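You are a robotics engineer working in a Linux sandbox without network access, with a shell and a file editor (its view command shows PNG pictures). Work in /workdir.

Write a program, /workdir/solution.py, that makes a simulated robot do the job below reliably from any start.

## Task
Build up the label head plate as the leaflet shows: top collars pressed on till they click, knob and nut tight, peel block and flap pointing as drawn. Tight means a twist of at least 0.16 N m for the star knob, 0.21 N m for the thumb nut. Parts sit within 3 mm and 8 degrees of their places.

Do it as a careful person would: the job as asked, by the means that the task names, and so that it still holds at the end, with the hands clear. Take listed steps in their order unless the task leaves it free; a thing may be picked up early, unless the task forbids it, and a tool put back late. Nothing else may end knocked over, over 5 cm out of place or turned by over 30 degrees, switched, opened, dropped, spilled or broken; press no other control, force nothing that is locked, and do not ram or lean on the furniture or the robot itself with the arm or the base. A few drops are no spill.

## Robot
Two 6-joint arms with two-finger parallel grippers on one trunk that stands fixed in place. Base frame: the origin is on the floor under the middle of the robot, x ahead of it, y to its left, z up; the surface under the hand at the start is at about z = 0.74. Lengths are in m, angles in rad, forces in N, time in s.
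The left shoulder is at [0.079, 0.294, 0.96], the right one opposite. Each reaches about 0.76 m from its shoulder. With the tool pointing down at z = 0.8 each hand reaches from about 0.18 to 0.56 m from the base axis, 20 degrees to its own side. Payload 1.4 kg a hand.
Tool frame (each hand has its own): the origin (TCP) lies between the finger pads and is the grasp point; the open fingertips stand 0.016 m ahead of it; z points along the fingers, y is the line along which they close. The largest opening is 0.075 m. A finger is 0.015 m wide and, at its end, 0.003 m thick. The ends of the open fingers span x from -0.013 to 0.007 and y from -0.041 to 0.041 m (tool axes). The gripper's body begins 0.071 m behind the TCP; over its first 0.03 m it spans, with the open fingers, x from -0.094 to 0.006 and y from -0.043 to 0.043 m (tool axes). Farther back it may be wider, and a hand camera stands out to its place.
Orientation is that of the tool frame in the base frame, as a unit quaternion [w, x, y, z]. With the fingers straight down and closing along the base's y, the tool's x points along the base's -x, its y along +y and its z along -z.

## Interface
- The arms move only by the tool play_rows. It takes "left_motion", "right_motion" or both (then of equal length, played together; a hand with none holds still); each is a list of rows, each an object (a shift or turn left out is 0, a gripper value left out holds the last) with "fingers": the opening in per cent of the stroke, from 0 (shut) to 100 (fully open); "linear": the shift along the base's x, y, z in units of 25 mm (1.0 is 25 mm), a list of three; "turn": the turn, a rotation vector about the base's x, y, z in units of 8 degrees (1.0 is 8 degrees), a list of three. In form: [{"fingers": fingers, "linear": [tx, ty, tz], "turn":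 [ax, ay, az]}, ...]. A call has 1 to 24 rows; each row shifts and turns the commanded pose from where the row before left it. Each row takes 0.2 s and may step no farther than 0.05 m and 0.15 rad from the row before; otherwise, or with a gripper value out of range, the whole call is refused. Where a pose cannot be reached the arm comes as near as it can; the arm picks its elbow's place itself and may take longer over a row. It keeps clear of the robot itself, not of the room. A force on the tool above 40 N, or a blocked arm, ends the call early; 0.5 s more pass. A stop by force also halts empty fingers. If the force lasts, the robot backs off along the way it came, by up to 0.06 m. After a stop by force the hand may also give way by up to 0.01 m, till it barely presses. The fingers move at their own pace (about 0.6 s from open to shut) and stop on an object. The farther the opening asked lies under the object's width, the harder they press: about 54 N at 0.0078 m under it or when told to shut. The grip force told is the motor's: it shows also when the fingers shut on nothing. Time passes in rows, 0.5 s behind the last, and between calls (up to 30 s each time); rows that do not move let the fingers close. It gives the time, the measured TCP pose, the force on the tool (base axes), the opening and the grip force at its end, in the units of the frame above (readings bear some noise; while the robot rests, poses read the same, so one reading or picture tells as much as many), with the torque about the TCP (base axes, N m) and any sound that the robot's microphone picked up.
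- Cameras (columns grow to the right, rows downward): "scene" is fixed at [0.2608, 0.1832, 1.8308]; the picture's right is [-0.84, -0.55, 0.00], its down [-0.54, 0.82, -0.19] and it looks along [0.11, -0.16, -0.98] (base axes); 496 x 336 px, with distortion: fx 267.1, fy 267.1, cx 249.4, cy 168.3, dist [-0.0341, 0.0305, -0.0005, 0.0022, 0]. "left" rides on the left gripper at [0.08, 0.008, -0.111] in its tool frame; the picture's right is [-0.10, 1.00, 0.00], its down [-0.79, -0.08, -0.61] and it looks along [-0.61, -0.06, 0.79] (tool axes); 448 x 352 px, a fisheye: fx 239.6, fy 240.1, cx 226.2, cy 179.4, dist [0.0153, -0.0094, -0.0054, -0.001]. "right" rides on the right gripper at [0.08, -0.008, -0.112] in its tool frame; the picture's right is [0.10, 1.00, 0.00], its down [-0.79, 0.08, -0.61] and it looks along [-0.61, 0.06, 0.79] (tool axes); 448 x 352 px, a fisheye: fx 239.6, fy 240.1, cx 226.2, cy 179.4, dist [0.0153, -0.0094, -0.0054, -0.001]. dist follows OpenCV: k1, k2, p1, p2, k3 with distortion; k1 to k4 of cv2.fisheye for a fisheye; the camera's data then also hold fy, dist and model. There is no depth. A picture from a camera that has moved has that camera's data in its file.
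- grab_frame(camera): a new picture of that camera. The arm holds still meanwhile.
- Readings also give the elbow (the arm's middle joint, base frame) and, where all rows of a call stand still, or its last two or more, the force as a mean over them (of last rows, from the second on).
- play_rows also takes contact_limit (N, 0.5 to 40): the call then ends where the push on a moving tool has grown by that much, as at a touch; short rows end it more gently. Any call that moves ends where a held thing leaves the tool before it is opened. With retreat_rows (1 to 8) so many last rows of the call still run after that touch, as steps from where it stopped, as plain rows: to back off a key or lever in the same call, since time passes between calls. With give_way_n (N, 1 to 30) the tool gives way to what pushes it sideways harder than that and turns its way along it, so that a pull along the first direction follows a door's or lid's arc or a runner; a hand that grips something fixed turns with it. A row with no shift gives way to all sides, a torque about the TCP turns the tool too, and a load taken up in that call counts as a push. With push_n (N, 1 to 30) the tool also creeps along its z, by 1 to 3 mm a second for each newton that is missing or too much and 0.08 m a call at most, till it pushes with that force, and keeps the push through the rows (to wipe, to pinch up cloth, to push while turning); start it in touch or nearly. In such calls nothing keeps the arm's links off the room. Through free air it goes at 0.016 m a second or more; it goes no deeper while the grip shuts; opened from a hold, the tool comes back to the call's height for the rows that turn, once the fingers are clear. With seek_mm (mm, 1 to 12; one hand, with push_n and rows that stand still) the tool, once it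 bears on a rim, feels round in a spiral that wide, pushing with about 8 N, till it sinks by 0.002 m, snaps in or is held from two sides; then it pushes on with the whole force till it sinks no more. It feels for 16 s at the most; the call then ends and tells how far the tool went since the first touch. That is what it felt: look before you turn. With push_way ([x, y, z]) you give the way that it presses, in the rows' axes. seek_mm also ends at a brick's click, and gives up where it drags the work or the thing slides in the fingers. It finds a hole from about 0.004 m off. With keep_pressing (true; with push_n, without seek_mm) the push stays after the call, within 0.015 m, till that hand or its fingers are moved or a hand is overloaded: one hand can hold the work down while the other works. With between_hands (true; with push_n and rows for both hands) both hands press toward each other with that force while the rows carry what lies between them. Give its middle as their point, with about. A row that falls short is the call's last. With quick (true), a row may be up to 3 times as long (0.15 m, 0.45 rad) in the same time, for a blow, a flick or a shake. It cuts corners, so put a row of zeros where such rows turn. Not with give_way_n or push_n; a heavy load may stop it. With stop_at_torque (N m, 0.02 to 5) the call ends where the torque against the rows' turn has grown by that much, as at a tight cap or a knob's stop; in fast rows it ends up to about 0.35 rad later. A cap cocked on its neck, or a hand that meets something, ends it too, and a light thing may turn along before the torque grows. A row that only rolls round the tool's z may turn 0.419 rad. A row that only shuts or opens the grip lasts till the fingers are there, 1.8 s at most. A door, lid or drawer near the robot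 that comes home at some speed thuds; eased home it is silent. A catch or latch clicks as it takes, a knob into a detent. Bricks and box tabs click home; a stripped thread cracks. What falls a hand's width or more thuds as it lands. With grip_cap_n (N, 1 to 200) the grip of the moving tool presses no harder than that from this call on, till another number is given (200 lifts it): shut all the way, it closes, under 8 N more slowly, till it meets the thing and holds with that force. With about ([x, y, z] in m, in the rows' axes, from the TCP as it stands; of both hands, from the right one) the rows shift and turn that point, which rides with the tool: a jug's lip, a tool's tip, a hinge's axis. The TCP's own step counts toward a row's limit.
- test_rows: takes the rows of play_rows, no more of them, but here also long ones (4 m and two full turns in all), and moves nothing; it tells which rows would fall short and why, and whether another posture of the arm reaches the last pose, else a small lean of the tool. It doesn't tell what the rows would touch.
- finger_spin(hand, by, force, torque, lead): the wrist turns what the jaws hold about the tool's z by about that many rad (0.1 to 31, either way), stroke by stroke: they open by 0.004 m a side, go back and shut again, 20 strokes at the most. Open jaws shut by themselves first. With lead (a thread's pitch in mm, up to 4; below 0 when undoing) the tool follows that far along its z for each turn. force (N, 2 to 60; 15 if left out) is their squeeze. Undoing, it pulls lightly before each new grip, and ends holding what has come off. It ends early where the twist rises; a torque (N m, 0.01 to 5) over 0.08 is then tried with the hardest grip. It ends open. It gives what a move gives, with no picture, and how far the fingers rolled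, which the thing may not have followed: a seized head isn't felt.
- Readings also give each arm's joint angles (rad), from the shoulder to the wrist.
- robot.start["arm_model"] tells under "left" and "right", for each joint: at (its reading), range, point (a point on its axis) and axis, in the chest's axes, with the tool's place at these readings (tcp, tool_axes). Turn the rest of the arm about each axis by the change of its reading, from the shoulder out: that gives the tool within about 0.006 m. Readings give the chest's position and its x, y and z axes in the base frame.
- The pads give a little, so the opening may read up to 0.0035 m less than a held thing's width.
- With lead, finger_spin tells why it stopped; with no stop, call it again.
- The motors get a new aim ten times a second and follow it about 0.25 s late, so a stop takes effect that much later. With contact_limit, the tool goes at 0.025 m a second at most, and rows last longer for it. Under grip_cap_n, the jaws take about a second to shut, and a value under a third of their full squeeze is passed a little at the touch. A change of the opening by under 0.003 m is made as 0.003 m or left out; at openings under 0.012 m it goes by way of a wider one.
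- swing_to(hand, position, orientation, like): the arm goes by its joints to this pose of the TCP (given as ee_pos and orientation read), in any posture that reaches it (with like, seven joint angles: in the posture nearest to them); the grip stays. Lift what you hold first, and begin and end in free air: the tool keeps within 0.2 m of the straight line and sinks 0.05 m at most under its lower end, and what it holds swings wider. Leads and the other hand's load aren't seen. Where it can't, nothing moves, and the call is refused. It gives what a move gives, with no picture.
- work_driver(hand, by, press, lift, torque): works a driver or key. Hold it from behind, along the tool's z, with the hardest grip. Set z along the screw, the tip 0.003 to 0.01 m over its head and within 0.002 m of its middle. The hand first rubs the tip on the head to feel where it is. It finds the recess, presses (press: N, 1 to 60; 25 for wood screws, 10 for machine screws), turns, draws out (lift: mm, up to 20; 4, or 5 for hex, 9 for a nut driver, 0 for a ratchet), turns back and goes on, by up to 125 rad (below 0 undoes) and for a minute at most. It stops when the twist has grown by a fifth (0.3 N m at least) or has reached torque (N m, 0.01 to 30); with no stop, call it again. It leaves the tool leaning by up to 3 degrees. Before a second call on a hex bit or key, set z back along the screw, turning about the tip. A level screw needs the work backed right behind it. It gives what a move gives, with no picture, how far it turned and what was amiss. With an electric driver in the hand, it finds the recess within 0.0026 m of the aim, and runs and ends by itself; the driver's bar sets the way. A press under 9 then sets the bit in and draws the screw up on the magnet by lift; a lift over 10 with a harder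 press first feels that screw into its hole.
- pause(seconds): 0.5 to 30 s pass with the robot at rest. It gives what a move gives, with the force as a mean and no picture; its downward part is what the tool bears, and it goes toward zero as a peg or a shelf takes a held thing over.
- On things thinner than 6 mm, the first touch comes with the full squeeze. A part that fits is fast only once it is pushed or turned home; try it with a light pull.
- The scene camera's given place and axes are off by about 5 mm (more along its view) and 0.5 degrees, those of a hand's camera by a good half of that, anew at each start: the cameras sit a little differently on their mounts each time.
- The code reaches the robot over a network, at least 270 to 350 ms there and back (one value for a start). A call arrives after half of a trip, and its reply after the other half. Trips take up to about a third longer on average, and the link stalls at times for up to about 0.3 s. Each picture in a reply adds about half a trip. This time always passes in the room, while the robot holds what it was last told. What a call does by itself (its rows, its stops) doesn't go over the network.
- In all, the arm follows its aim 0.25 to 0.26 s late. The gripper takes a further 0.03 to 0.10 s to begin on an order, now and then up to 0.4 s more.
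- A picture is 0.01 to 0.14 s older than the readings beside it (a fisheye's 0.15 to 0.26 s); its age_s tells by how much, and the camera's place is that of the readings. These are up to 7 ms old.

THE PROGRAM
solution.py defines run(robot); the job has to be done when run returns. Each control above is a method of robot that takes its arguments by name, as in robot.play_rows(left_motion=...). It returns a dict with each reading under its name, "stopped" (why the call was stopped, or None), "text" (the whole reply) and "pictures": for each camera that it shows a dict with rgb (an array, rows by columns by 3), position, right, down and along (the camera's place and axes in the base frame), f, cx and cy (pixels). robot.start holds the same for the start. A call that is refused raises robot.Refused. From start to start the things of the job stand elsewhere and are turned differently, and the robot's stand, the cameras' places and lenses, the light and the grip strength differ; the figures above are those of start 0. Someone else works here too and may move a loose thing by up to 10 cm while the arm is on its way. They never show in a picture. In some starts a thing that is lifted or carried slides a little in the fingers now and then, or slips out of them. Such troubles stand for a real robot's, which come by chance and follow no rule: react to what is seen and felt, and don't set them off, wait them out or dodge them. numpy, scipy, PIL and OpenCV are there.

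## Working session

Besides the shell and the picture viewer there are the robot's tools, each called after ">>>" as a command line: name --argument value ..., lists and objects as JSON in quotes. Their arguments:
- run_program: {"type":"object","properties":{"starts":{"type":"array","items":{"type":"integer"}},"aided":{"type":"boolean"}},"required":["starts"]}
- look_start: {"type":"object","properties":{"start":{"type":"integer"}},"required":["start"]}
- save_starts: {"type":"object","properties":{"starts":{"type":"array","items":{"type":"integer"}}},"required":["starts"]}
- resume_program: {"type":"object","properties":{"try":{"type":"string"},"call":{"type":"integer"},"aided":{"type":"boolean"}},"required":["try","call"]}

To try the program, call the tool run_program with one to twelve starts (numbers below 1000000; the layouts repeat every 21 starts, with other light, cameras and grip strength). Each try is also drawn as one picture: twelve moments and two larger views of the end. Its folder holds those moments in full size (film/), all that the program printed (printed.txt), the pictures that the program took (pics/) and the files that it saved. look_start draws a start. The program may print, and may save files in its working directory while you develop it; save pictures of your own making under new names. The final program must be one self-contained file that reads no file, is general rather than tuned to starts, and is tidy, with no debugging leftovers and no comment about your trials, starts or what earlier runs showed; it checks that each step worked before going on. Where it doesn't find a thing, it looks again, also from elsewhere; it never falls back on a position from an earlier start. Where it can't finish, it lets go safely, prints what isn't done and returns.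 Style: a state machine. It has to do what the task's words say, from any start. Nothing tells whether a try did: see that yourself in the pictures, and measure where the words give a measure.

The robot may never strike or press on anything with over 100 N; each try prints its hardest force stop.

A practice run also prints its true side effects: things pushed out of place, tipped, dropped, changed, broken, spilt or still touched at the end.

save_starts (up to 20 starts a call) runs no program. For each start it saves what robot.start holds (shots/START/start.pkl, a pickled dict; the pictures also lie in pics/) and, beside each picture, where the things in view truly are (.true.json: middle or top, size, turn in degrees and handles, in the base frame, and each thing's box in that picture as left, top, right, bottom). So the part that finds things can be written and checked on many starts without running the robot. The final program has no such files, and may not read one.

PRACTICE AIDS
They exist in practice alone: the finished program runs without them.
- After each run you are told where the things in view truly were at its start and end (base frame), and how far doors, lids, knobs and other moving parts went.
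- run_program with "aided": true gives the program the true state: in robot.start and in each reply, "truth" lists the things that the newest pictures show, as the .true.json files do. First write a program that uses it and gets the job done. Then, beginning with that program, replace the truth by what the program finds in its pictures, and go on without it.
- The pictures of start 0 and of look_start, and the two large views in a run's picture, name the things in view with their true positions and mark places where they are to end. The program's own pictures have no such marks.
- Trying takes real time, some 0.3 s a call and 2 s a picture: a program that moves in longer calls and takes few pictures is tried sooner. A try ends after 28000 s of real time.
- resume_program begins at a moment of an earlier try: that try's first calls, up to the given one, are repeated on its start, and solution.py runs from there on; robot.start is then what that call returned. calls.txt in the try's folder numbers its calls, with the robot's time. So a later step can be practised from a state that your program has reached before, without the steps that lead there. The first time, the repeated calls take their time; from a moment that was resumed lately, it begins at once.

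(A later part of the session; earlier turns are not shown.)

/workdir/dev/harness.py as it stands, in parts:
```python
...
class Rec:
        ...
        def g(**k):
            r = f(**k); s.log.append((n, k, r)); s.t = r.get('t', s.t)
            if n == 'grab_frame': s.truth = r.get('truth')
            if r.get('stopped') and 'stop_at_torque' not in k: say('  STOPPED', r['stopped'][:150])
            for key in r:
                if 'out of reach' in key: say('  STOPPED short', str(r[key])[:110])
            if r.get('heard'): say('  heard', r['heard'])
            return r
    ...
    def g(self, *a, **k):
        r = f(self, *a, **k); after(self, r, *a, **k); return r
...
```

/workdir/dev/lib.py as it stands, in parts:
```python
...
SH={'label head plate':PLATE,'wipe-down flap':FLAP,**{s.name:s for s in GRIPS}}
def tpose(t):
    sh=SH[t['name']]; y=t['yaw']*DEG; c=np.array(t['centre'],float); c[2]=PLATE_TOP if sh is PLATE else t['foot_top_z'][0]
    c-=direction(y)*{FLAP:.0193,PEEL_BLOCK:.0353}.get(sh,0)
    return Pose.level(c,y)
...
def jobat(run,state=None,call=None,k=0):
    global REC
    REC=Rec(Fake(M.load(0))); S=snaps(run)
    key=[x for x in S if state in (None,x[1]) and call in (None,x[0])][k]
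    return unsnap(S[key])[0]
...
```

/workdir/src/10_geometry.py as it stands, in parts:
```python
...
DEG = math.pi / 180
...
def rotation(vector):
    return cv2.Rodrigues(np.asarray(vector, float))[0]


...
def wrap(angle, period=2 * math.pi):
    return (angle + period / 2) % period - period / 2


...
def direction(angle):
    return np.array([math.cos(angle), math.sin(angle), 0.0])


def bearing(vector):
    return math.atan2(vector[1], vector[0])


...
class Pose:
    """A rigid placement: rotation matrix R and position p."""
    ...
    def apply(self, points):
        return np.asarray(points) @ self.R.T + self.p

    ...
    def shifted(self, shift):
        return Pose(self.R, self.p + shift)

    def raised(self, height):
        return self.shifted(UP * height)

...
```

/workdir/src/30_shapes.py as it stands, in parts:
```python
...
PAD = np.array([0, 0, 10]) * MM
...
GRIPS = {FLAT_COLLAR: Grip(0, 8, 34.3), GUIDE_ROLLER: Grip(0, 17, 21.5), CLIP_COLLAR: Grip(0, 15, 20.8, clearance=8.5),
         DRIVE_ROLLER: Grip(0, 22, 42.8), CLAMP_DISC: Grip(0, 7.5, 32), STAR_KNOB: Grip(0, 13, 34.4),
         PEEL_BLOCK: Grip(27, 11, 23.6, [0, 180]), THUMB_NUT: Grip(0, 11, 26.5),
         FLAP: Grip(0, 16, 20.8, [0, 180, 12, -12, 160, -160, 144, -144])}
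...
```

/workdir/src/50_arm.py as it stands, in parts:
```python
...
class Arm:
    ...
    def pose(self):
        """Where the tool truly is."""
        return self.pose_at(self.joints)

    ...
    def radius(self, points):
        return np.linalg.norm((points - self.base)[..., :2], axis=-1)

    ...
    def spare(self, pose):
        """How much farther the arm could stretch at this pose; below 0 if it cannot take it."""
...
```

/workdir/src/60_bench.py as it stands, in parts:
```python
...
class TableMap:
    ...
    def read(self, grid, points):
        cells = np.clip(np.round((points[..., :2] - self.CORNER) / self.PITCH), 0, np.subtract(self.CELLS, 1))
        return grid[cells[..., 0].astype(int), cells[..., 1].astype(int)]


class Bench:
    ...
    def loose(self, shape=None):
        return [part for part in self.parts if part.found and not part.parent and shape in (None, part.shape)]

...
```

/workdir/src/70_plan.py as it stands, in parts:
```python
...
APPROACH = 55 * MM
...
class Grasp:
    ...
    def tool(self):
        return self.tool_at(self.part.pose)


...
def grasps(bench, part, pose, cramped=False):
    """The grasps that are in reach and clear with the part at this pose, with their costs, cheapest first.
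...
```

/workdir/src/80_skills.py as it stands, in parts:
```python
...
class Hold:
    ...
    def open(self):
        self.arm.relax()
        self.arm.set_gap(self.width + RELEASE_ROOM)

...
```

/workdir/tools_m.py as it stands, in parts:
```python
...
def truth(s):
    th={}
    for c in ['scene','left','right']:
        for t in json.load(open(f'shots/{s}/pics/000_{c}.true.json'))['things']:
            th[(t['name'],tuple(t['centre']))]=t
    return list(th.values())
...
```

>>> run_program --starts '[21,22,25,29,36,37,38,40]'

```text
start 21: the program ran to its end; ended at 3371 s after 1022 calls; force stops 0; side effects: none; picture: runs/039_start21/film.png
truly, at the start (base frame, m): label head plate middle [0.523, 0.032, 0.774], turned -94.0 degrees; flat collar middle [0.472, 0.449, 0.75], turned -114.0 degrees; guide roller middle [0.534, 0.421, 0.757], turned -114.0 degrees; flat collar middle [0.445, 0.388, 0.75], turned -114.0 degrees; guide roller middle [0.507, 0.36, 0.757], turned -114.0 degrees; flat collar middle [0.418, 0.328, 0.75], turned -114.0 degrees; guide roller middle [0.48, 0.3, 0.757], turned -114.0 degrees; drive roller middle [0.523, -0.222, 0.761], turned -99.0 degrees; clamp disc middle [0.513, -0.287, 0.748], turned -99.0 degrees; peel block middle [0.585, -0.268, 0.753], turned -99.0 degrees; wipe-down flap middle [0.651, -0.269, 0.757], turned -99.0 degrees; clip-on collar middle [0.596, 0.392, 0.753], turned -24.0 degrees; clip-on collar middle [0.569, 0.332, 0.753], turned -24.0 degrees; clip-on collar middle [0.542, 0.272, 0.753], turned -24.0 degrees; star knob middle [0.503, -0.348, 0.753], turned -9.0 degrees; thumb nut middle [0.632, -0.373, 0.752], turned -9.0 degrees
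truly, at the end (base frame, m): label head plate middle [0.363, -0.012, 0.774], turned -97.0 degrees; flat collar middle [0.331, 0.07, 0.761], turned -131.0 degrees; flat collar middle [0.411, 0.005, 0.761], turned 178.0 degrees; guide roller middle [0.331, 0.07, 0.78], turned -167.0 degrees; flat collar middle [0.423, 0.1, 0.761], turned -161.0 degrees; drive roller middle [0.394, -0.108, 0.772], turned -99.0 degrees; peel block middle [0.585, -0.268, 0.753], turned -99.0 degrees; wipe-down flap middle [0.651, -0.269, 0.757], turned -99.0 degrees; clip-on collar middle [0.411, 0.005, 0.803], turned -81.0 degrees; clip-on collar middle [0.33, 0.071, 0.803], turned -72.0 degrees; clip-on collar middle [0.422, 0.1, 0.803], turned -2.0 degrees; star knob middle [0.394, -0.108, 0.808], turned 4.0 degrees; thumb nut middle [0.632, -0.373, 0.752], turned -9.0 degrees; roller tray middle [0.507, 0.36, 0.746], turned -114.0 degrees
1020 3337 GIVE_UP peel block 0 
not done: peel block, thumb nut, flap
calls 1023 pics 499 t 3370.8 real 3203

start 22: the program ran to its end; ended at 1783 s after 797 calls; force stops 0; side effects: none; picture: runs/039_start22/film.png
truly, at the start (base frame, m): label head plate middle [0.549, 0.026, 0.774], turned -98.0 degrees; flat collar middle [0.393, 0.42, 0.75], turned -102.0 degrees; guide roller middle [0.46, 0.406, 0.757], turned -102.0 degrees; flat collar middle [0.38, 0.356, 0.75], turned -102.0 degrees; guide roller middle [0.446, 0.342, 0.757], turned -102.0 degrees; flat collar middle [0.366, 0.291, 0.75], turned -102.0 degrees; guide roller middle [0.432, 0.277, 0.757], turned -102.0 degrees; drive roller middle [0.43, -0.219, 0.761], turned -101.0 degrees; clamp disc middle [0.417, -0.283, 0.748], turned -101.0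 degrees; peel block middle [0.49, -0.266, 0.753], turned -101.0 degrees; wipe-down flap middle [0.556, -0.27, 0.757], turned -101.0 degrees; clip-on collar middle [0.526, 0.392, 0.753], turned -12.0 degrees; clip-on collar middle [0.513, 0.327, 0.753], turned -12.0 degrees; clip-on collar middle [0.499, 0.263, 0.753], turned -12.0 degrees; star knob middle [0.405, -0.344, 0.753], turned -11.0 degrees; thumb nut middle [0.534, -0.373, 0.752], turned -11.0 degrees
truly, at the end (base frame, m): label head plate middle [0.379, 0.031, 0.774], turned -100.0 degrees; flat collar middle [0.445, 0.139, 0.761], turned -143.0 degrees; guide roller middle [0.445, 0.139, 0.78], turned -138.0 degrees; flat collar middle [0.351, 0.115, 0.761], turned -151.0 degrees; guide roller middle [0.428, 0.045, 0.78], turned -147.0 degrees; flat collar middle [0.428, 0.045, 0.761], turned -74.0 degrees; drive roller middle [0.405, -0.067, 0.772], turned -101.0 degrees; clamp disc middle [0.405, -0.066, 0.793], turned -83.0 degrees; peel block middle [0.331, 0.007, 0.764], turned -100.0 degrees; wipe-down flap middle [0.313, -0.095, 0.768], turned -99.0 degrees; clip-on collar middle [0.351, 0.115, 0.803], turned -21.0 degrees; clip-on collar middle [0.445, 0.14, 0.803], turned -40.0 degrees; clip-on collar middle [0.429, 0.045, 0.803], turned 16.0 degrees; star knob middle [0.405, -0.067, 0.808], turned 69.0 degrees; thumb nut middle [0.328, -0.011, 0.781], turned 80.0 degrees; roller tray middle [0.446, 0.342, 0.746], turned -102.0 degrees
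calls 798 pics 334 t 1782.9 real 1723

start 25: the program ran to its end; ended at 1788 s after 780 calls; force stops 0; side effects: none; picture: runs/039_start25/film.png
truly, at the start (base frame, m): label head plate middle [0.386, -0.171, 0.774], turned -169.0 degrees; flat collar middle [0.386, 0.15, 0.75], turned -95.0 degrees; guide roller middle [0.454, 0.144, 0.757], turned -95.0 degrees; flat collar middle [0.38, 0.084, 0.75], turned -95.0 degrees; guide roller middle [0.448, 0.078, 0.757], turned -95.0 degrees; flat collar middle [0.374, 0.018, 0.75], turned -95.0 degrees; guide roller middle [0.442, 0.012, 0.757], turned -95.0 degrees; drive roller middle [0.378, -0.38, 0.761], turned -79.0 degrees; clamp disc middle [0.39, -0.445, 0.748], turned -79.0 degrees; peel block middle [0.451, -0.402, 0.753], turned -79.0 degrees; wipe-down flap middle [0.514, -0.38, 0.757], turned -79.0 degrees; clip-on collar middle [0.522, 0.138, 0.753], turned -5.0 degrees; clip-on collar middle [0.516, 0.072, 0.753], turned -5.0 degrees; clip-on collar middle [0.51, 0.006, 0.753], turned -5.0 degrees; star knob middle [0.402, -0.506, 0.753], turned 11.0 degrees; thumb nut middle [0.532, -0.484, 0.752], turned 11.0 degrees
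truly, at the end (base frame, m): label head plate middle [0.417, -0.19, 0.774], turned -179.0 degrees; flat collar middle [0.44, -0.236, 0.761], turned -143.0 degrees; flat collar middle [0.494, -0.147, 0.761], turned -124.0 degrees; guide roller middle [0.44, -0.236, 0.78], turned -133.0 degrees; flat collar middle [0.536, -0.234, 0.761], turned -135.0 degrees; guide roller middle [0.535, -0.234, 0.78], turned -130.0 degrees; drive roller middle [0.326, -0.234, 0.772], turned -90.0 degrees; clamp disc middle [0.325, -0.234, 0.793], turned -22.0 degrees; peel block middle [0.385, -0.147, 0.764], turned -179.0 degrees; wipe-down flap middle [0.281, -0.149, 0.768], turned -179.0 degrees; clip-on collar middle [0.44, -0.236, 0.803], turned -33.0 degrees; clip-on collar middle [0.494, -0.147, 0.803], turned -22.0 degrees; clip-on collar middle [0.535, -0.234, 0.803], turned -36.0 degrees; star knob middle [0.325, -0.234, 0.808], turned 110.0 degrees; thumb nut middle [0.366, -0.147, 0.781], turned 83.0 degrees; drive parts tray middle [0.454, -0.428, 0.746], turned -79.0 degrees
calls 781 pics 331 t 1787.5 real 1772

start 29: the program ran to its end; ended at 2034 s after 913 calls; force stops 0; side effects: none; picture: runs/039_start29/film.png
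truly, at the start (base frame, m): label head plate middle [0.547, -0.031, 0.774], turned 86.0 degrees; flat collar middle [0.478, 0.32, 0.75], turned -86.0 degrees; guide roller middle [0.546, 0.324, 0.757], turned -86.0 degrees; flat collar middle [0.482, 0.254, 0.75], turned -86.0 degrees; guide roller middle [0.55, 0.258, 0.757], turned -86.0 degrees; flat collar middle [0.486, 0.188, 0.75], turned -86.0 degrees; guide roller middle [0.554, 0.192, 0.757], turned -86.0 degrees; drive roller middle [0.436, -0.297, 0.761], turned -97.0 degrees; clamp disc middle [0.428, -0.362, 0.748], turned -97.0 degrees; peel block middle [0.499, -0.34, 0.753], turned -97.0 degrees; wipe-down flap middle [0.566, -0.338, 0.757], turned -97.0 degrees; clip-on collar middle [0.614, 0.328, 0.753], turned 4.0 degrees; clip-on collar middle [0.618, 0.262, 0.753], turned 4.0 degrees; clip-on collar middle [0.622, 0.197, 0.753], turned 4.0 degrees; star knob middle [0.421, -0.424, 0.753], turned -7.0 degrees; thumb nut middle [0.552, -0.443, 0.752], turned -7.0 degrees
truly, at the end (base frame, m): label head plate middle [0.365, -0.024, 0.774], turned -69.0 degrees; flat collar middle [0.367, 0.102, 0.761], turned -88.0 degrees; guide roller middle [0.367, 0.102, 0.78], turned -118.0 degrees; flat collar middle [0.298, 0.034, 0.761], turned -153.0 degrees; guide roller middle [0.298, 0.034, 0.78], turned -127.0 degrees; flat collar middle [0.4, 0.013, 0.761], turned -136.0 degrees; guide roller middle [0.4, 0.013, 0.78], turned -73.0 degrees; drive roller middle [0.437, -0.095, 0.772], turned -69.0 degrees; clamp disc middle [0.437, -0.095, 0.793], turned -54.0 degrees; peel block middle [0.335, -0.069, 0.764], turned -70.0 degrees; wipe-down flap middle [0.372, -0.166, 0.768], turned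 -69.0 degrees; clip-on collar middle [0.298, 0.034, 0.803], turned -45.0 degrees; clip-on collar middle [0.367, 0.103, 0.803], turned -24.0 degrees; clip-on collar middle [0.401, 0.013, 0.803], turned -26.0 degrees; star knob middle [0.437, -0.095, 0.808], turned 94.0 degrees; thumb nut middle [0.342, -0.086, 0.781], turned 67.0 degrees
calls 914 pics 389 t 2034.2 real 1926

start 36: the program ran to its end; ended at 1936 s after 835 calls; force stops 0; side effects: none; picture: runs/039_start36/film.png
truly, at the start (base frame, m): label head plate middle [0.4, -0.192, 0.774], turned 1.0 degrees; flat collar middle [0.417, 0.084, 0.75], turned -54.0 degrees; guide roller middle [0.472, 0.124, 0.757], turned -54.0 degrees; flat collar middle [0.456, 0.03, 0.75], turned -54.0 degrees; guide roller middle [0.511, 0.071, 0.757], turned -54.0 degrees; flat collar middle [0.495, -0.023, 0.75], turned -54.0 degrees; guide roller middle [0.55, 0.018, 0.757], turned -54.0 degrees; drive roller middle [0.4, -0.39, 0.761], turned -122.0 degrees; clamp disc middle [0.365, -0.445, 0.748], turned -122.0 degrees; peel block middle [0.439, -0.456, 0.753], turned -122.0 degrees; wipe-down flap middle [0.5, -0.484, 0.757], turned -122.0 degrees; clip-on collar middle [0.527, 0.164, 0.753], turned 36.0 degrees; clip-on collar middle [0.566, 0.111, 0.753], turned 36.0 degrees; clip-on collar middle [0.605, 0.058, 0.753], turned 36.0 degrees; star knob middle [0.332, -0.498, 0.753], turned -32.0 degrees; thumb nut middle [0.442, -0.572, 0.752], turned -32.0 degrees
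truly, at the end (base frame, m): label head plate middle [0.374, -0.1, 0.774], turned -44.0 degrees; flat collar middle [0.289, -0.076, 0.761], turned -98.0 degrees; flat collar middle [0.321, 0.015, 0.761], turned -109.0 degrees; guide roller middle [0.289, -0.076, 0.78], turned -81.0 degrees; flat collar middle [0.39, -0.051, 0.761], turned -38.0 degrees; guide roller middle [0.39, -0.052, 0.78], turned -73.0 degrees; drive roller middle [0.469, -0.133, 0.772], turned -46.0 degrees; clamp disc middle [0.47, -0.133, 0.793], turned -106.0 degrees; peel block middle [0.366, -0.153, 0.764], turned -44.0 degrees; wipe-down flap middle [0.441, -0.225, 0.768], turned -43.0 degrees; clip-on collar middle [0.321, 0.015, 0.803], turned -1.0 degrees; clip-on collar middle [0.289, -0.076, 0.803], turned 2.0 degrees; clip-on collar middle [0.39, -0.051, 0.803], turned 11.0 degrees; star knob middle [0.469, -0.133, 0.808], turned 74.0 degrees; thumb nut middle [0.38, -0.166, 0.781], turned 76.0 degrees; drive parts tray middle [0.423, -0.477, 0.746], turned -122.0 degrees
calls 836 pics 358 t 1936.1 real 1868

start 37: the program ran to its end; ended at 2046 s after 882 calls; force stops 0; side effects: none; picture: runs/039_start37/film.png
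truly, at the start (base frame, m): label head plate middle [0.42, -0.145, 0.774], turned 14.0 degrees; flat collar middle [0.435, 0.259, 0.75], turned -92.0 degrees; guide roller middle [0.503, 0.257, 0.757], turned -92.0 degrees; flat collar middle [0.434, 0.193, 0.75], turned -92.0 degrees; guide roller middle [0.502, 0.191, 0.757], turned -92.0 degrees; flat collar middle [0.432, 0.127, 0.75], turned -92.0 degrees; guide roller middle [0.5, 0.125, 0.757], turned -92.0 degrees; drive roller middle [0.353, -0.371, 0.761], turned -89.0 degrees; clamp disc middle [0.354, -0.437, 0.748], turned -89.0 degrees; peel block middle [0.422, -0.404, 0.753], turned -89.0 degrees; wipe-down flap middle [0.487, -0.394, 0.757], turned -89.0 degrees; clip-on collar middle [0.571, 0.255, 0.753], turned -2.0 degrees; clip-on collar middle [0.57, 0.189, 0.753], turned -2.0 degrees; clip-on collar middle [0.568, 0.123, 0.753], turned -2.0 degrees; star knob middle [0.356, -0.499, 0.753], turned 1.0 degrees; thumb nut middle [0.488, -0.499, 0.752], turned 1.0 degrees
truly, at the end (base frame, m): label head plate middle [0.385, -0.125, 0.774], turned -45.0 degrees; flat collar middle [0.3, -0.099, 0.761], turned -116.0 degrees; guide roller middle [0.301, -0.099, 0.78], turned -99.0 degrees; flat collar middle [0.335, -0.009, 0.761], turned -129.0 degrees; flat collar middle [0.402, -0.077, 0.761], turned -95.0 degrees; guide roller middle [0.402, -0.077, 0.78], turned -120.0 degrees; drive roller middle [0.48, -0.161, 0.772], turned -43.0 degrees; peel block middle [0.376, -0.178, 0.764], turned -45.0 degrees; wipe-down flap middle [0.45, -0.251, 0.768], turned -44.0 degrees; clip-on collar middle [0.335, -0.009, 0.803], turned -46.0 degrees; clip-on collar middle [0.3, -0.099, 0.803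], turned -44.0 degrees; clip-on collar middle [0.402, -0.077, 0.803], turned -27.0 degrees; star knob middle [0.48, -0.16, 0.808], turned 105.0 degrees; thumb nut middle [0.389, -0.191, 0.781], turned 68.0 degrees; drive parts tray middle [0.421, -0.431, 0.746], turned -89.0 degrees
calls 883 pics 369 t 2046.1 real 2004

start 38: the program ran to its end; ended at 1982 s after 868 calls; force stops 0; side effects: none; picture: runs/039_start38/film.png
truly, at the start (base frame, m): label head plate middle [0.461, -0.176, 0.774], turned 11.0 degrees; flat collar middle [0.406, 0.176, 0.75], turned -86.0 degrees; guide roller middle [0.473, 0.181, 0.757], turned -86.0 degrees; flat collar middle [0.41, 0.11, 0.75], turned -86.0 degrees; guide roller middle [0.478, 0.115, 0.757], turned -86.0 degrees; flat collar middle [0.415, 0.045, 0.75], turned -86.0 degrees; guide roller middle [0.483, 0.05, 0.757], turned -86.0 degrees; drive roller middle [0.445, -0.394, 0.761], turned -83.0 degrees; clamp disc middle [0.453, -0.46, 0.748], turned -83.0 degrees; peel block middle [0.517, -0.421, 0.753], turned -83.0 degrees; wipe-down flap middle [0.581, -0.404, 0.757], turned -83.0 degrees; clip-on collar middle [0.541, 0.186, 0.753], turned 4.0 degrees; clip-on collar middle [0.546, 0.12, 0.753], turned 4.0 degrees; clip-on collar middle [0.551, 0.055, 0.753], turned 4.0 degrees; star knob middle [0.461, -0.521, 0.753], turned 7.0 degrees; thumb nut middle [0.592, -0.509, 0.752], turned 7.0 degrees
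truly, at the end (base frame, m): label head plate middle [0.378, -0.119, 0.774], turned -43.0 degrees; flat collar middle [0.393, -0.071, 0.761], turned -108.0 degrees; flat collar middle [0.292, -0.098, 0.761], turned -68.0 degrees; guide roller middle [0.292, -0.097, 0.78], turned -117.0 degrees; flat collar middle [0.322, -0.006, 0.761], turned -100.0 degrees; guide roller middle [0.393, -0.07, 0.78], turned -104.0 degrees; drive roller middle [0.474, -0.151, 0.772], turned -41.0 degrees; peel block middle [0.371, -0.173, 0.764], turned -42.0 degrees; wipe-down flap middle [0.448, -0.243, 0.768], turned -41.0 degrees; clip-on collar middle [0.322, -0.006, 0.803], turned -30.0 degrees; clip-on collar middle [0.292, -0.097, 0.803], turned -37.0 degrees; clip-on collar middle [0.393, -0.07, 0.803], turned -21.0 degrees; star knob middle [0.474, -0.151, 0.808], turned 108.0 degrees; thumb nut middle [0.385, -0.185, 0.781], turned 72.0 degrees; drive parts tray middle [0.518, -0.448, 0.746], turned -83.0 degrees
calls 869 pics 380 t 1982.0 real 1862

start 40: the program ran to its end; ended at 2502 s after 1055 calls; force stops 0; side effects: none; picture: runs/039_start40/film.png
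truly, at the start (base frame, m): label head plate middle [0.359, -0.191, 0.774], turned -162.0 degrees; flat collar middle [0.389, 0.219, 0.75], turned -128.0 degrees; guide roller middle [0.443, 0.178, 0.757], turned -128.0 degrees; flat collar middle [0.349, 0.167, 0.75], turned -128.0 degrees; guide roller middle [0.403, 0.126, 0.757], turned -128.0 degrees; flat collar middle [0.308, 0.115, 0.75], turned -128.0 degrees; guide roller middle [0.362, 0.073, 0.757], turned -128.0 degrees; drive roller middle [0.487, -0.396, 0.761], turned -92.0 degrees; clamp disc middle [0.485, -0.462, 0.748], turned -92.0 degrees; peel block middle [0.554, -0.433, 0.753], turned -92.0 degrees; wipe-down flap middle [0.62, -0.427, 0.757], turned -92.0 degrees; clip-on collar middle [0.497, 0.136, 0.753], turned -38.0 degrees; clip-on collar middle [0.456, 0.084, 0.753], turned -38.0 degrees; clip-on collar middle [0.416, 0.032, 0.753], turned -38.0 degrees; star knob middle [0.483, -0.524, 0.753], turned -2.0 degrees; thumb nut middle [0.615, -0.532, 0.752], turned -2.0 degrees
truly, at the end (base frame, m): label head plate middle [0.337, -0.175, 0.774], turned -101.0 degrees; flat collar middle [0.387, -0.163, 0.761], turned -167.0 degrees; guide roller middle [0.387, -0.163, 0.78], turned -176.0 degrees; flat collar middle [0.311, -0.091, 0.761], turned -158.0 degrees; guide roller middle [0.312, -0.091, 0.78], turned -165.0 degrees; flat collar middle [0.406, -0.068, 0.761], turned -161.0 degrees; guide roller middle [0.406, -0.068, 0.78], turned -145.0 degrees; drive roller middle [0.361, -0.273, 0.772], turned -101.0 degrees; clamp disc middle [0.361, -0.273, 0.793], turned -22.0 degrees; peel block middle [0.288, -0.198, 0.764], turned -101.0 degrees; wipe-down flap middle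 [0.269, -0.3, 0.768], turned -100.0 degrees; clip-on collar middle [0.387, -0.163, 0.803], turned -75.0 degrees; clip-on collar middle [0.311, -0.091, 0.803], turned -71.0 degrees; clip-on collar middle [0.405, -0.068, 0.803], turned -108.0 degrees; star knob middle [0.361, -0.274, 0.808], turned 129.0 degrees; thumb nut middle [0.285, -0.216, 0.781], turned 97.0 degrees
calls 1056 pics 466 t 2501.3 real 2383
```

```bash
cd /workdir; python dev/sum.py 39 | cut -c1-400; grep -n "peel block" runs/039_start21/trace.txt | head -5
```

```text
039_start21 [find_plate2 calibrate2 arrange2] flat @138[pick2 lift] flat @164[lift] flat @191[lift] guide@219[lift] guide@242[lift] guide@269[lift] clip-@295[lift] clip-@325[lift] clip-@354[lift] drive@385[lift insert2] clamp@425[pick2 search lift] star @551[lift turn12] peel @678[search10 give_up]
039_start22 [find_plate2 calibrate2 arrange2] flat @145[lift] flat @170[lift] flat @193[lift] guide@221[lift] guide@246[lift] guide@269[lift] clip-@293[lift] clip-@320[lift] clip-@352[lift] drive@382[lift] clamp@416[lift] star @440[lift turn12] peel @575[lift insert2] thumb@613[lift insert3 turn12] flap@765[lift]
039_start25 [find_plate2 calibrate2 arrange2] flat @133[lift] flat @162[lift] flat @187[lift] guide@215[lift] guide@239[lift] guide@268[pick2 lift] clip-@301[lift] clip-@332[lift] clip-@366[lift] drive@402[lift] clamp@428[lift] star @453[lift turn12] peel @584[lift] thumb@612[lift turn12] flap@747[lift]
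039_start29 [find_plate5 calibrate2 arrange5 !97:stopped in row 11 (right hand): the arm was blocked; the com !100:stopped in row 22 (right hand): the arm was blocked; the com !103:stopped in row 22 (right hand): the arm was blocked; the com !106:stopped in row 15 (right hand): the arm was blocked; the com !106:short row 14 (row 14: the arm would meet the robot's body; s !183:stopped in row 8 (lef
039_start36 [find_plate3 calibrate2 arrange3] flat @165[lift] flat @190[lift] flat @214[lift] guide@245[lift] guide@273[lift] guide@301[lift] clip-@330[lift] clip-@361[lift] clip-@394[lift] drive@430[lift] clamp@467[lift insert2] star @498[lift turn12] peel @638[lift] thumb@669[lift turn12] flap@805[lift]
039_start37 [find_plate5 calibrate2 arrange5 !170:stopped in row 9 (left hand): the arm was blocked; the comma] flat @217[lift] flat @243[lift insert2] flat @274[lift] guide@300[lift] guide@321[lift] guide@344[lift] clip-@366[lift insert2] clip-@405[lift] clip-@438[lift] drive@465[lift] clamp@503[lift] star @533[lift turn12] peel @666[lift] thumb@697[lift insert3 turn13] flap@854[lift]
039_start38 [find_plate4 calibrate2 arrange4 !92:stopped in row 13 (right hand): the arm was blocked; the com !96:stopped in row 23 (right hand): the arm was blocked; the com !99:short row 12 (row 12: the arm would meet the robot's body; s !102:short row 1 (row 1: the arm would meet the robot's body; sho !105:short row 1 (row 1: the arm would meet the robot's body; sho] flat @190[lift] flat @217[l
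039_start40 [find_plate4 calibrate2 arrange4] flat @201[lift] flat @232[lift] flat @262[lift insert3] guide@307[lift] guide@340[lift] guide@374[lift] clip-@402[lift] clip-@440[lift] clip-@475[pick2 lift2 carry2 insert9 set_down] drive@588[lift] clamp@620[lift] star @650[lift turn12] peel @793[search lift] thumb@861[lift turn12] flap@1005[pick2 lift2 carry2 set_down]
465: 678 1625 CHOOSE peel block 1 
466: 678 1625 SEARCH peel block 1 
486: 709 1750 CHOOSE peel block 2 
487: 709 1750 SEARCH peel block 2 
511: 740 1917 CHOOSE peel block 3 
```

```bash
cd /workdir && awk '/CHOOSE peel block 1/{f=1} f' runs/039_start21/trace.txt | grep -v "see " | cut -c1-170 | head -70; grep "drag" runs/039_start21/trace.txt
```

```text
 678 1625 CHOOSE peel block 1 
 678 1625 SEARCH peel block 1 
 680 1630   strays 1 0.57[ 460.9 -244.   768.2] l124
 683 1642   strays 1 
 686 1655   strays 1 0.75[279.2 -78.2 780.1] l84 0.70[279.7 -77.3 779.6] l99
 688 1670   strays 1 0.61[ 277.5 -101.6  780. ] l98 0.56[296.8 -79.  774.3] l94
 690 1679   strays 1 1.05[ 595.2 -270.4  751.4] l0 1.04[ 595.2 -270.5  751.5] l0
 699 1709   strays 3 0.96[ 593.6 -271.1  752.4] l0 0.95[ 593.6 -271.   752.5] l0
 709 1750   strays 6 0.95[ 593.8 -271.7  752.8] l0 0.95[ 593.8 -271.7  752.8] l0
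 709 1750   cpu 83
 709 1750 CHOOSE peel block 2 
 709 1750 SEARCH peel block 2 
 712 1782   strays 1 0.57[ 462.6 -222.1  770.5] l124
 712 1782   stock thut flap
 715 1797   strays 1 
 715 1797   stock thut flap
 718 1812   strays 1 0.69[279.8 -77.4 778.7] l99 0.65[279.4 -78.2 780.5] l81
 718 1812   stock thut flap
 720 1830   strays 1 0.55[ 277.3 -102.4  781.1] l98
 720 1830   stock thut flap
 722 1842   strays 1 1.03[ 595.8 -270.6  750.9] l0 1.02[ 595.7 -270.6  750.8] l0
 731 1872   strays 3 0.94[ 593.9 -271.9  753.7] l0 0.94[ 593.9 -271.9  753.7] l0
 740 1917   strays 6 0.91[ 593.7 -271.4  752.4] l0 0.91[ 593.8 -271.4  752.5] l0
 740 1917   cpu 95
 740 1917 CHOOSE peel block 3 
 740 1917 SEARCH peel block 3 
 742 1944   strays 1 0.59[ 462.  -246.4  765.6] l56
 742 1944   stock thut flap
 745 1959   strays 1 
 745 1959   stock thut flap
 748 1973   strays 1 0.69[280.1 -76.6 778.9] l98 0.68[279.5 -76.3 782.8] l82
 748 1973   stock thut flap
 750 1990   strays 1 0.72[279.9 -90.4 777.1] l102
 750 1990   stock thut flap
 752 2000   strays 1 0.99[ 595.8 -270.3  750.3] l0 0.99[ 595.7 -270.3  750.3] l0
 762 2029   strays 3 0.97[ 594.3 -270.5  752.4] l0 0.97[ 594.2 -269.6  752.9] l0
 771 2076   strays 6 0.97[ 593.9 -270.6  752.5] l0 0.97[ 593.9 -270.6  752.5] l0
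 771 2076   cpu 95
 771 2076 CHOOSE peel block 4 
 771 2076 SEARCH peel block 4 
 775 2109   strays 1 
 775 2109   stock thut flap
 778 2125   strays 1 
 778 2125   stock thut flap
 781 2141   strays 1 0.67[279.2 -78.3 779.4] l84 0.66[278.9 -75.4 780.5] l86
 781 2141   stock thut flap
 783 2159   strays 1 0.57[297.  -78.  772.9] l93
 783 2159   stock thut flap
 785 2172   strays 1 1.05[ 595.2 -270.6  751.1] l0 1.05[ 595.3 -270.6  751.1] l0
 794 2203   strays 3 0.96[ 593.8 -271.1  752.5] l0 0.96[ 593.6 -271.2  752.9] l0
 804 2249   strays 6 0.96[ 594.2 -271.8  752.8] l0 0.96[ 594.  -271.7  753.1] l0
 804 2249   cpu 104
 804 2249 CHOOSE peel block 5 
 804 2249 SEARCH peel block 5 
 807 2282   strays 1 0.60[ 462.1 -245.6  765.4] l56
 807 2282   stock thut flap
 810 2296   strays 1 
 810 2296   stock thut flap
 813 2312   strays 1 0.67[279.3 -78.3 780.6] l82 0.65[279.6 -77.  779. ] l98
 813 2312   stock thut flap
 815 2329   strays 1 
 815 2329   stock thut flap
 817 2340   strays 1 1.04[ 595.3 -270.6  750.9] l0 1.03[ 595.3 -270.5  750.9] l0
 827 2370   strays 3 0.86[ 594.9 -271.4  753.8] l0 0.85[ 594.9 -271.4  753.8] l0
 837 2414   strays 6 0.87[ 594.2 -271.3  753.6] l0 0.86[ 594.3 -271.5  753.5] l0
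 837 2414   cpu 94
 837 2414 CHOOSE peel block 6 
 837 2414 SEARCH peel block 6 
 839 2444   strays 1 
 839 2444   stock thut flap
  98  239   drag left [-22.  46.  30.] [-173.9  -46.6    0. ] [529.2  28.8 755.3] -94 -> [363.  -19.9 755. ] -97
```

```bash
cd /workdir && grep -h "PICK peel\|PICK flap" runs/039_start*/trace.txt runs/036_start*/trace.txt | cut -c1-120; cat > tmp/t3.py <<'EOF'
exec(open('/workdir/dev/lib.py').read())
j=jobat('39_21','CHOOSE',709); b=j.bench; arm=b.arms[0]; print(arm.base, b.arms[1].base)
for p in b.loose(): print(p.shape.name,p.pose.p*1e3,p.pose.yaw/DEG,arm.radius(p.pose.apply(GRIPS[p.shape].point)),len(grasps(b,p,p.pose)))
def rmax(sw,tilt,roll=0):
    for r in np.arange(.72,.3,-.005):
        pt=arm.base+[r,0,.757]; t=Pose.tool(np.zeros(3),sw*DEG,tilt*DEG); t=Pose(rotation(direction(sw*DEG)*roll*DEG*np.sign(sw))@t.R,np.zeros(3)); t=t.shifted(pt-t.R@PAD)
        if min(arm.spare(t),arm.spare(t.raised(APPROACH)))>0.005: return round(r*1e3)
    return 0
for roll in (0,10,20):
  print('roll',roll)
  for sw in (0,30,45,60,75,90,105): print(sw,[rmax(sw,t,roll) for t in (0,16,28,38,48)],[rmax(-sw,t,roll) for t in (0,16,28,38,48)])
EOF
python tmp/t3.py; ls shots | tr '\n' ' '; cat tools_m.py | head -40
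```

```text
 575 1270 PICK peel block 1 right tilt0 swing74 [ 487.5 -237.   744. ]
 765 1722 PICK flap 1 right tilt8 swing38 [ 552.  -255.5  744. ]
 584 1305 PICK peel block 1 right tilt0 swing114 [ 450.5 -361.9  744. ]
 747 1727 PICK flap 1 right tilt0 swing88 [ 517.8 -357.   744. ]
 671 1473 PICK peel block 1 right tilt0 swing87 [ 502.6 -304.   744. ]
 865 1944 PICK flap 1 right tilt8 swing49 [ 567.3 -318.   744. ]
 638 1428 PICK peel block 1 right tilt0 swing-102 [ 457.6 -427.1  744. ]
 805 1870 PICK flap 1 right tilt0 swing-91 [ 510.2 -469.   744. ]
 666 1503 PICK peel block 1 right tilt0 swing-73 [ 409.2 -372.   744. ]
 854 1984 PICK flap 1 right tilt0 swing-66 [ 476.3 -377.1  744. ]
 669 1498 PICK peel block 1 right tilt0 swing-68 [ 502.3 -400.   744. ]
 836 1920 PICK flap 1 right tilt16 swing-61 [ 568.1 -400.1  744. ]
 826 1906 PICK peel block 1 right tilt0 swing103 [ 559.  -400.3  744. ]
1005 2393 PICK flap 1 right tilt38 swing64 [ 624.  -409.5  744. ]
1026 2440 PICK flap 2 right tilt0 swing2 [ 418.1 -450.4  740. ]
 609 1392 PICK peel block 1 right tilt0 swing96 [ 555.9 -218.8  744. ]
 773 1816 PICK flap 1 right tilt38 swing58 [ 622.1 -212.8  744. ]
 706 1541 PICK peel block 1 right tilt0 swing109 [ 432.9 -454.5  744. ]
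 871 1963 PICK flap 1 right tilt0 swing68 [ 496.8 -468.6  744. ]
 713 1624 PICK peel block 1 right tilt0 swing118 [ 494.3 -239.3  744. ]
 905 2113 PICK flap 1 right tilt0 swing93 [ 553.  -209.2  744. ]
 603 1376 PICK peel block 1 right tilt0 swing-76 [ 421.3 -446.8  744. ]
 794 1858 PICK flap 1 right tilt0 swing-68 [ 486.7 -469.   744. ]
 720 1659 PICK peel block 1 left tilt12 swing-26 [ 274.  -183.4  782.5]
 759 1795 PICK peel block 2 left tilt12 swing-25 [ 258.  -177.   770.9]
 800 1936 PICK peel block 3 left tilt6 swing-26 [ 254.4 -172.3  778.6]
 905 2376 PICK peel block 4 left tilt12 swing-26 [ 255.  -172.4  779.9]
 989 2757 PICK peel block 5 left tilt12 swing-26 [ 254.  -172.6  778.9]
1084 3180 PICK peel block 6 right tilt0 swing112 [ 517.1 -399.6  744. ]
1295 3730 PICK flap 1 right tilt22 swing71 [ 581.7 -397.5  744. ]
 796 1727 PICK peel block 1 right tilt0 swing-50 [ 509.3 -297.2  744. ]
1046 2390 PICK flap 1 right tilt0 swing104 [ 565.6 -261.5  744. ]
 725 1672 PICK peel block 1 right tilt0 swing83 [ 481.7 -458.5  744. ]
 896 2115 PICK flap 1 right tilt16 swing45 [ 536.4 -497.1  744. ]
 611 1374 PICK peel block 1 right tilt0 swing-32 [ 331.9 -434.   744. ]
 822 1877 PICK flap 1 right tilt0 swing-55 [ 393.7 -408.7  744. ]
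[ 0.05 -0.3   0.  ] [0.08 0.3  0.  ]
peel block [ 599.29 -236.39  744.  ] -98.87155587470797 0.5505722231107464 0
thumb nut [ 627.78 -380.8   744.  ] 0.13882206388480478 0.5879713356817357 19
flap [ 663.72 -254.37  744.01] -98.83143999379595 0.6195988715458137 0
roll 0
0 [475, 545, 600, 645, 685] [475, 545, 600, 645, 685]
30 [480, 540, 590, 625, 660] [480, 540, 590, 625, 660]
45 [485, 535, 575, 605, 635] [485, 535, 575, 605, 635]
60 [495, 530, 555, 575, 595] [495, 530, 555, 575, 595]
75 [505, 525, 535, 545, 545] [505, 525, 535, 545, 545]
90 [515, 520, 510, 500, 480] [515, 520, 510, 500, 480]
105 [530, 505, 475, 440, 0] [530, 505, 0, 0, 0]
roll 10
0 [475, 545, 600, 645, 685] [475, 545, 600, 645, 685]
30 [455, 520, 565, 605, 640] [455, 520, 565, 605, 640]
45 [450, 505, 540, 575, 605] [450, 505, 540, 575, 605]
60 [445, 490, 515, 535, 555] [445, 490, 515, 535, 555]
75 [450, 475, 485, 495, 505] [450, 475, 490, 495, 505]
90 [460, 455, 445, 435, 410] [460, 455, 450, 435, 410]
105 [470, 440, 405, 370, 0] [470, 440, 0, 0, 0]
roll 20
0 [475, 545, 600, 645, 685] [475, 545, 600, 645, 685]
30 [420, 495, 540, 580, 620] [420, 495, 540, 580, 620]
45 [400, 465, 510, 540, 575] [400, 470, 510, 540, 575]
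60 [390, 435, 470, 495, 520] [390, 435, 470, 500, 520]
75 [385, 405, 420, 430, 435] [385, 405, 420, 430, 435]
90 [390, 385, 375, 360, 330] [390, 385, 375, 360, 335]
105 [400, 370, 335, 0, 0] [400, 370, 340, 0, 0]
0 1 10 11 12 13 14 15 16 17 18 19 2 3 4 5 6 7 8 9 import pickle, numpy as np, cv2, json
def load(s): return pickle.load(open(f'shots/{s}/start.pkl','rb'))
def mont(ims, cols, path):
    h=max(i.shape[0] for i in ims); w=max(i.shape[1] for i in ims)
    rows=(len(ims)+cols-1)//cols
    M=np.zeros((rows*h,cols*w,3),np.uint8)
    for k,i in enumerate(ims):
        r,c=divmod(k,cols); M[r*h:r*h+i.shape[0],c*w:c*w+i.shape[1]]=i
    cv2.imwrite(path,M[:,:,::-1])
def truth(s):
    th={}
    for c in ['scene','left','right']:
        for t in json.load(open(f'shots/{s}/pics/000_{c}.true.json'))['things']:
            th[(t['name'],tuple(t['centre']))]=t
    return list(th.values())
def ray(p,uv):
    uv=np.array(uv,float).reshape(-1,1,2)
    K=np.array([[p['f'],0,p['cx']],[0,p.get('fy',p['f']),p['cy']],[0,0,1]])
    if p.get('model')=='fisheye': n=cv2.fisheye.undistortPoints(uv,K,np.array(p['dist'],float)).reshape(-1,2)
    else: n=cv2.undistortPoints(uv,K,np.array(p.get('dist',np.zeros(5)),float)).reshape(-1,2)
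    return n[:,:1]*np.array(p['right'])+n[:,1:]*np.array(p['down'])+np.array(p['along'])
def onz(p,uv,z):
    d=ray(p,uv); o=np.array(p['position']); return o+d*((z-o[2])/d[:,2:3])
def proj(p,P):
    P=np.asarray(P,float); sh=P.shape[:-1]
    d=P.reshape(-1,3)-np.array(p['position'])
    x,y,z=d@np.array(p['right']),d@np.array(p['down']),d@np.array(p['along'])
    k=p['dist']
    if p['model']=='fisheye':
        r=np.hypot(x,y)+1e-12; t=np.arctan2(r,z); t2=t*t
        s=t*(1+t2*(k[0]+t2*(k[1]+t2*(k[2]+t2*k[3]))))/r
        u,v=x*s,y*s
    else:
        a,b=x/z,y/z; r2=a*a+b*b; s=1+r2*(k[0]+r2*(k[1]+r2*k[4]))
        u=a*s+2*k[2]*a*b+k[3]*(r2+2*a*a); v=b*s+k[2]*(r2+2*b*b)+2*k[3]*a*b
    return np.stack([u*p['f']+p['cx'],v*p['fy']+p['cy']],-1).reshape(sh+(2,))
def rect(p,o,ex,ey,w,h,res):
    X,Y=np.meshgrid((np.arange(int(w/res))+.5)*res-w/2,(np.arange(int(h/res))+.5)*res-h/2)
    uv=proj(p,np.array(o)+X[...,None]*np.array(ex)+Y[...,None]*np.array(ey)).astype(np.float32)
    return cv2.remap(p['rgb'],uv[...,0],uv[...,1],cv2.INTER_CUBIC)
```

```bash
cd /workdir && cat > tmp/t4.py <<'EOF'
exec(open('/workdir/dev/lib.py').read())
for s in range(20):
    T=M.truth(s); out='%2d'%s
    for nm in ('peel block','wipe-down flap','thumb nut','star knob','clip-on collar'):
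        rs=[]
        for t in T:
            if t['name']!=nm: continue
            p=tpose(t); g=p.apply(GRIPS[SH[nm]].point)
            base=min(([.06,-.3],[.06,.3]),key=lambda b:np.linalg.norm(g[:2]-b)); d=g[:2]-base
            rs.append((np.linalg.norm(d),abs(wrap(p.yaw-bearing(d),math.pi))/DEG))
        if rs: r=max(rs); out+=' | %s r%.3f'%(nm[:4],r[0])+(' a%2.0f'%r[1] if SH[nm].oblong else '')
    print(out)
EOF
python tmp/t4.py; grep -h "PICK\|close" runs/039_start40/trace.txt | tail -22 | cut -c1-140;  awk '/PICK flap 1/{f=1} f' runs/039_start40/trace.txt | head -24 | cut -c1-170
```

```text
 0 | peel r0.528 a77 | wipe r0.596 a76 | thum r0.577 | star r0.446 | clip r0.544
 1 | peel r0.434 a73 | wipe r0.502 a73 | thum r0.480 | star r0.348 | clip r0.475
 2 | peel r0.462 a82 | wipe r0.530 a81 | thum r0.524 | star r0.392 | clip r0.532
 3 | peel r0.325 a77 | wipe r0.387 a82 | thum r0.420 | star r0.302 | clip r0.609
 4 | peel r0.401 a65 | wipe r0.454 a71 | thum r0.507 | star r0.399 | clip r0.538
 5 | peel r0.448 a82 | wipe r0.511 a85 | thum r0.534 | star r0.410 | clip r0.532
 6 | peel r0.502 a85 | wipe r0.567 a88 | thum r0.585 | star r0.457 | clip r0.590
 7 | peel r0.415 a72 | wipe r0.473 a77 | thum r0.515 | star r0.399 | clip r0.560
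 8 | peel r0.441 a87 | wipe r0.509 a85 | thum r0.512 | star r0.382 | clip r0.571
 9 | peel r0.454 a61 | wipe r0.505 a67 | thum r0.563 | star r0.458 | clip r0.577
10 | peel r0.396 a75 | wipe r0.456 a80 | thum r0.492 | star r0.373 | clip r0.557
11 | peel r0.473 a69 | wipe r0.529 a73 | thum r0.576 | star r0.462 | clip r0.585
12 | peel r0.330 a32 | wipe r0.354 a43 | thum r0.453 | star r0.396 | clip r0.555
13 | peel r0.478 a51 | wipe r0.519 a57 | thum r0.594 | star r0.504 | clip r0.566
14 | peel r0.450 a83 | wipe r0.519 a82 | thum r0.513 | star r0.381 | clip r0.450
15 | peel r0.411 a79 | wipe r0.480 a78 | thum r0.469 | star r0.336 | clip r0.596
16 | peel r0.374 a74 | wipe r0.433 a79 | thum r0.472 | star r0.357 | clip r0.538
17 | peel r0.470 a69 | wipe r0.526 a74 | thum r0.572 | star r0.458 | clip r0.549
18 | peel r0.478 a85 | wipe r0.546 a84 | thum r0.544 | star r0.412 | clip r0.516
19 | peel r0.510 a78 | wipe r0.571 a81 | thum r0.602 | star r0.479 | clip r0.467
 402  863 PICK clip-on collar 1 right tilt0 swing60 [418.   28.9 744. ]
 417  903   close True gap20.5 [0.3 0.  9.5]
 440  944 PICK clip-on collar 1 left tilt8 swing0 [460.3  83.5 744. ]
 453  976   close True gap20.5 [-0.3  0.  10. ]
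 475 1016 PICK clip-on collar 1 left tilt28 swing0 [499.3 136.  744. ]
 484 1034   close True gap20.5 [ 1.1  0.  11.4]
 552 1179 PICK clip-on collar 2 right tilt16 swing0 [500.4  -1.5 740. ]
 566 1214   close True gap20.9 [ 0.6  0.  11.5]
 588 1255 PICK drive roller 1 right tilt0 swing15 [ 489.3 -398.8  744. ]
 598 1274   close True gap42.8 [ 0.5  0.  10.8]
 620 1316 PICK clamp disc 1 right tilt0 swing-45 [ 488.3 -464.6  744. ]
 631 1337   close True gap32.8 [-0.1 -0.   9.2]
 650 1370 PICK star knob 1 right tilt0 swing-45 [ 487.  -527.7  744. ]
 662 1392   close True gap34.2 [ 0.4 -0.   9.1]
 826 1906 PICK peel block 1 right tilt0 swing103 [ 559.  -400.3  744. ]
 837 1953   close True gap23.8 [-0.4 -0.   9.2]
 861 2001 PICK thumb nut 1 right tilt33 swing-0 [ 620.2 -536.7  744. ]
 872 2024   close True gap26.6 [-0.  -0.   8.2]
1005 2393 PICK flap 1 right tilt38 swing64 [ 624.  -409.5  744. ]
1017 2418   close True gap20.9 [ 0.  -0.  11.6]
1026 2440 PICK flap 2 right tilt0 swing2 [ 418.1 -450.4  740. ]
1034 2456   close True gap20.9 [-1.1  0.   9.9]
1005 2393 PICK flap 1 right tilt38 swing64 [ 624.  -409.5  744. ]
1009 2404   see r plate T n38(49) q1.00 s1.1 
1009 2404   stock flap
1012 2410   see r plate T n27(37) q1.00 s0.7  | flap T n120 q0.64 s1.7 c0.9/n120 q0.74 s0.9 c0.8 
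1015 2414   see r plate F n25(35) q1.00 s0.3  | flap T n119 q0.73 s2.3 c1.0/n119 q0.64 s1.3 c1.0 
1017 2418   close True gap20.9 [ 0.  -0.  11.6]
1017 2418 LIFT flap 1 
1020 2421   see r plate T n35(43) q1.00 s0.9  | flap T n99 q0.76 s1.9 c1.0/n100 q0.78 s1.0 c0.9 
1020 2421 CARRY flap 1 
1020 2421 SET_DOWN flap 1 
1023 2431   see r plate N n5 q0.00 s0.0  | flap T n99 q0.87 s1.6 c1.1 
1026 2440 CHOOSE flap 2 
1026 2440 PICK flap 2 right tilt0 swing2 [ 418.1 -450.4  740. ]
1028 2445   see r plate T n39 q1.00 s1.2 
1028 2445   stock flap
1031 2450   see r plate N n32 q1.00 s0.5  | flap T n129 q0.96 s1.8 c0.6 
1033 2454   see r plate N n28 q1.00 s0.4  | flap T n128 q0.97 s0.6 c0.6 
1034 2456   close True gap20.9 [-1.1  0.   9.9]
1034 2456 LIFT flap 2 
1037 2459   see r plate T n40 q1.00 s0.5  | flap T n97 q0.92 s0.7 c0.5 
1037 2459 CARRY flap 2 
1041 2467   see r plate T n81 q1.00 s0.7  | flap T n97 q0.94 s0.3 c0.8 
1041 2467 INSERT flap 1 
1044 2472   see r plate T n72 q1.00 s0.5  | flap T n97 q0.96 s0.3 c0.7 
```

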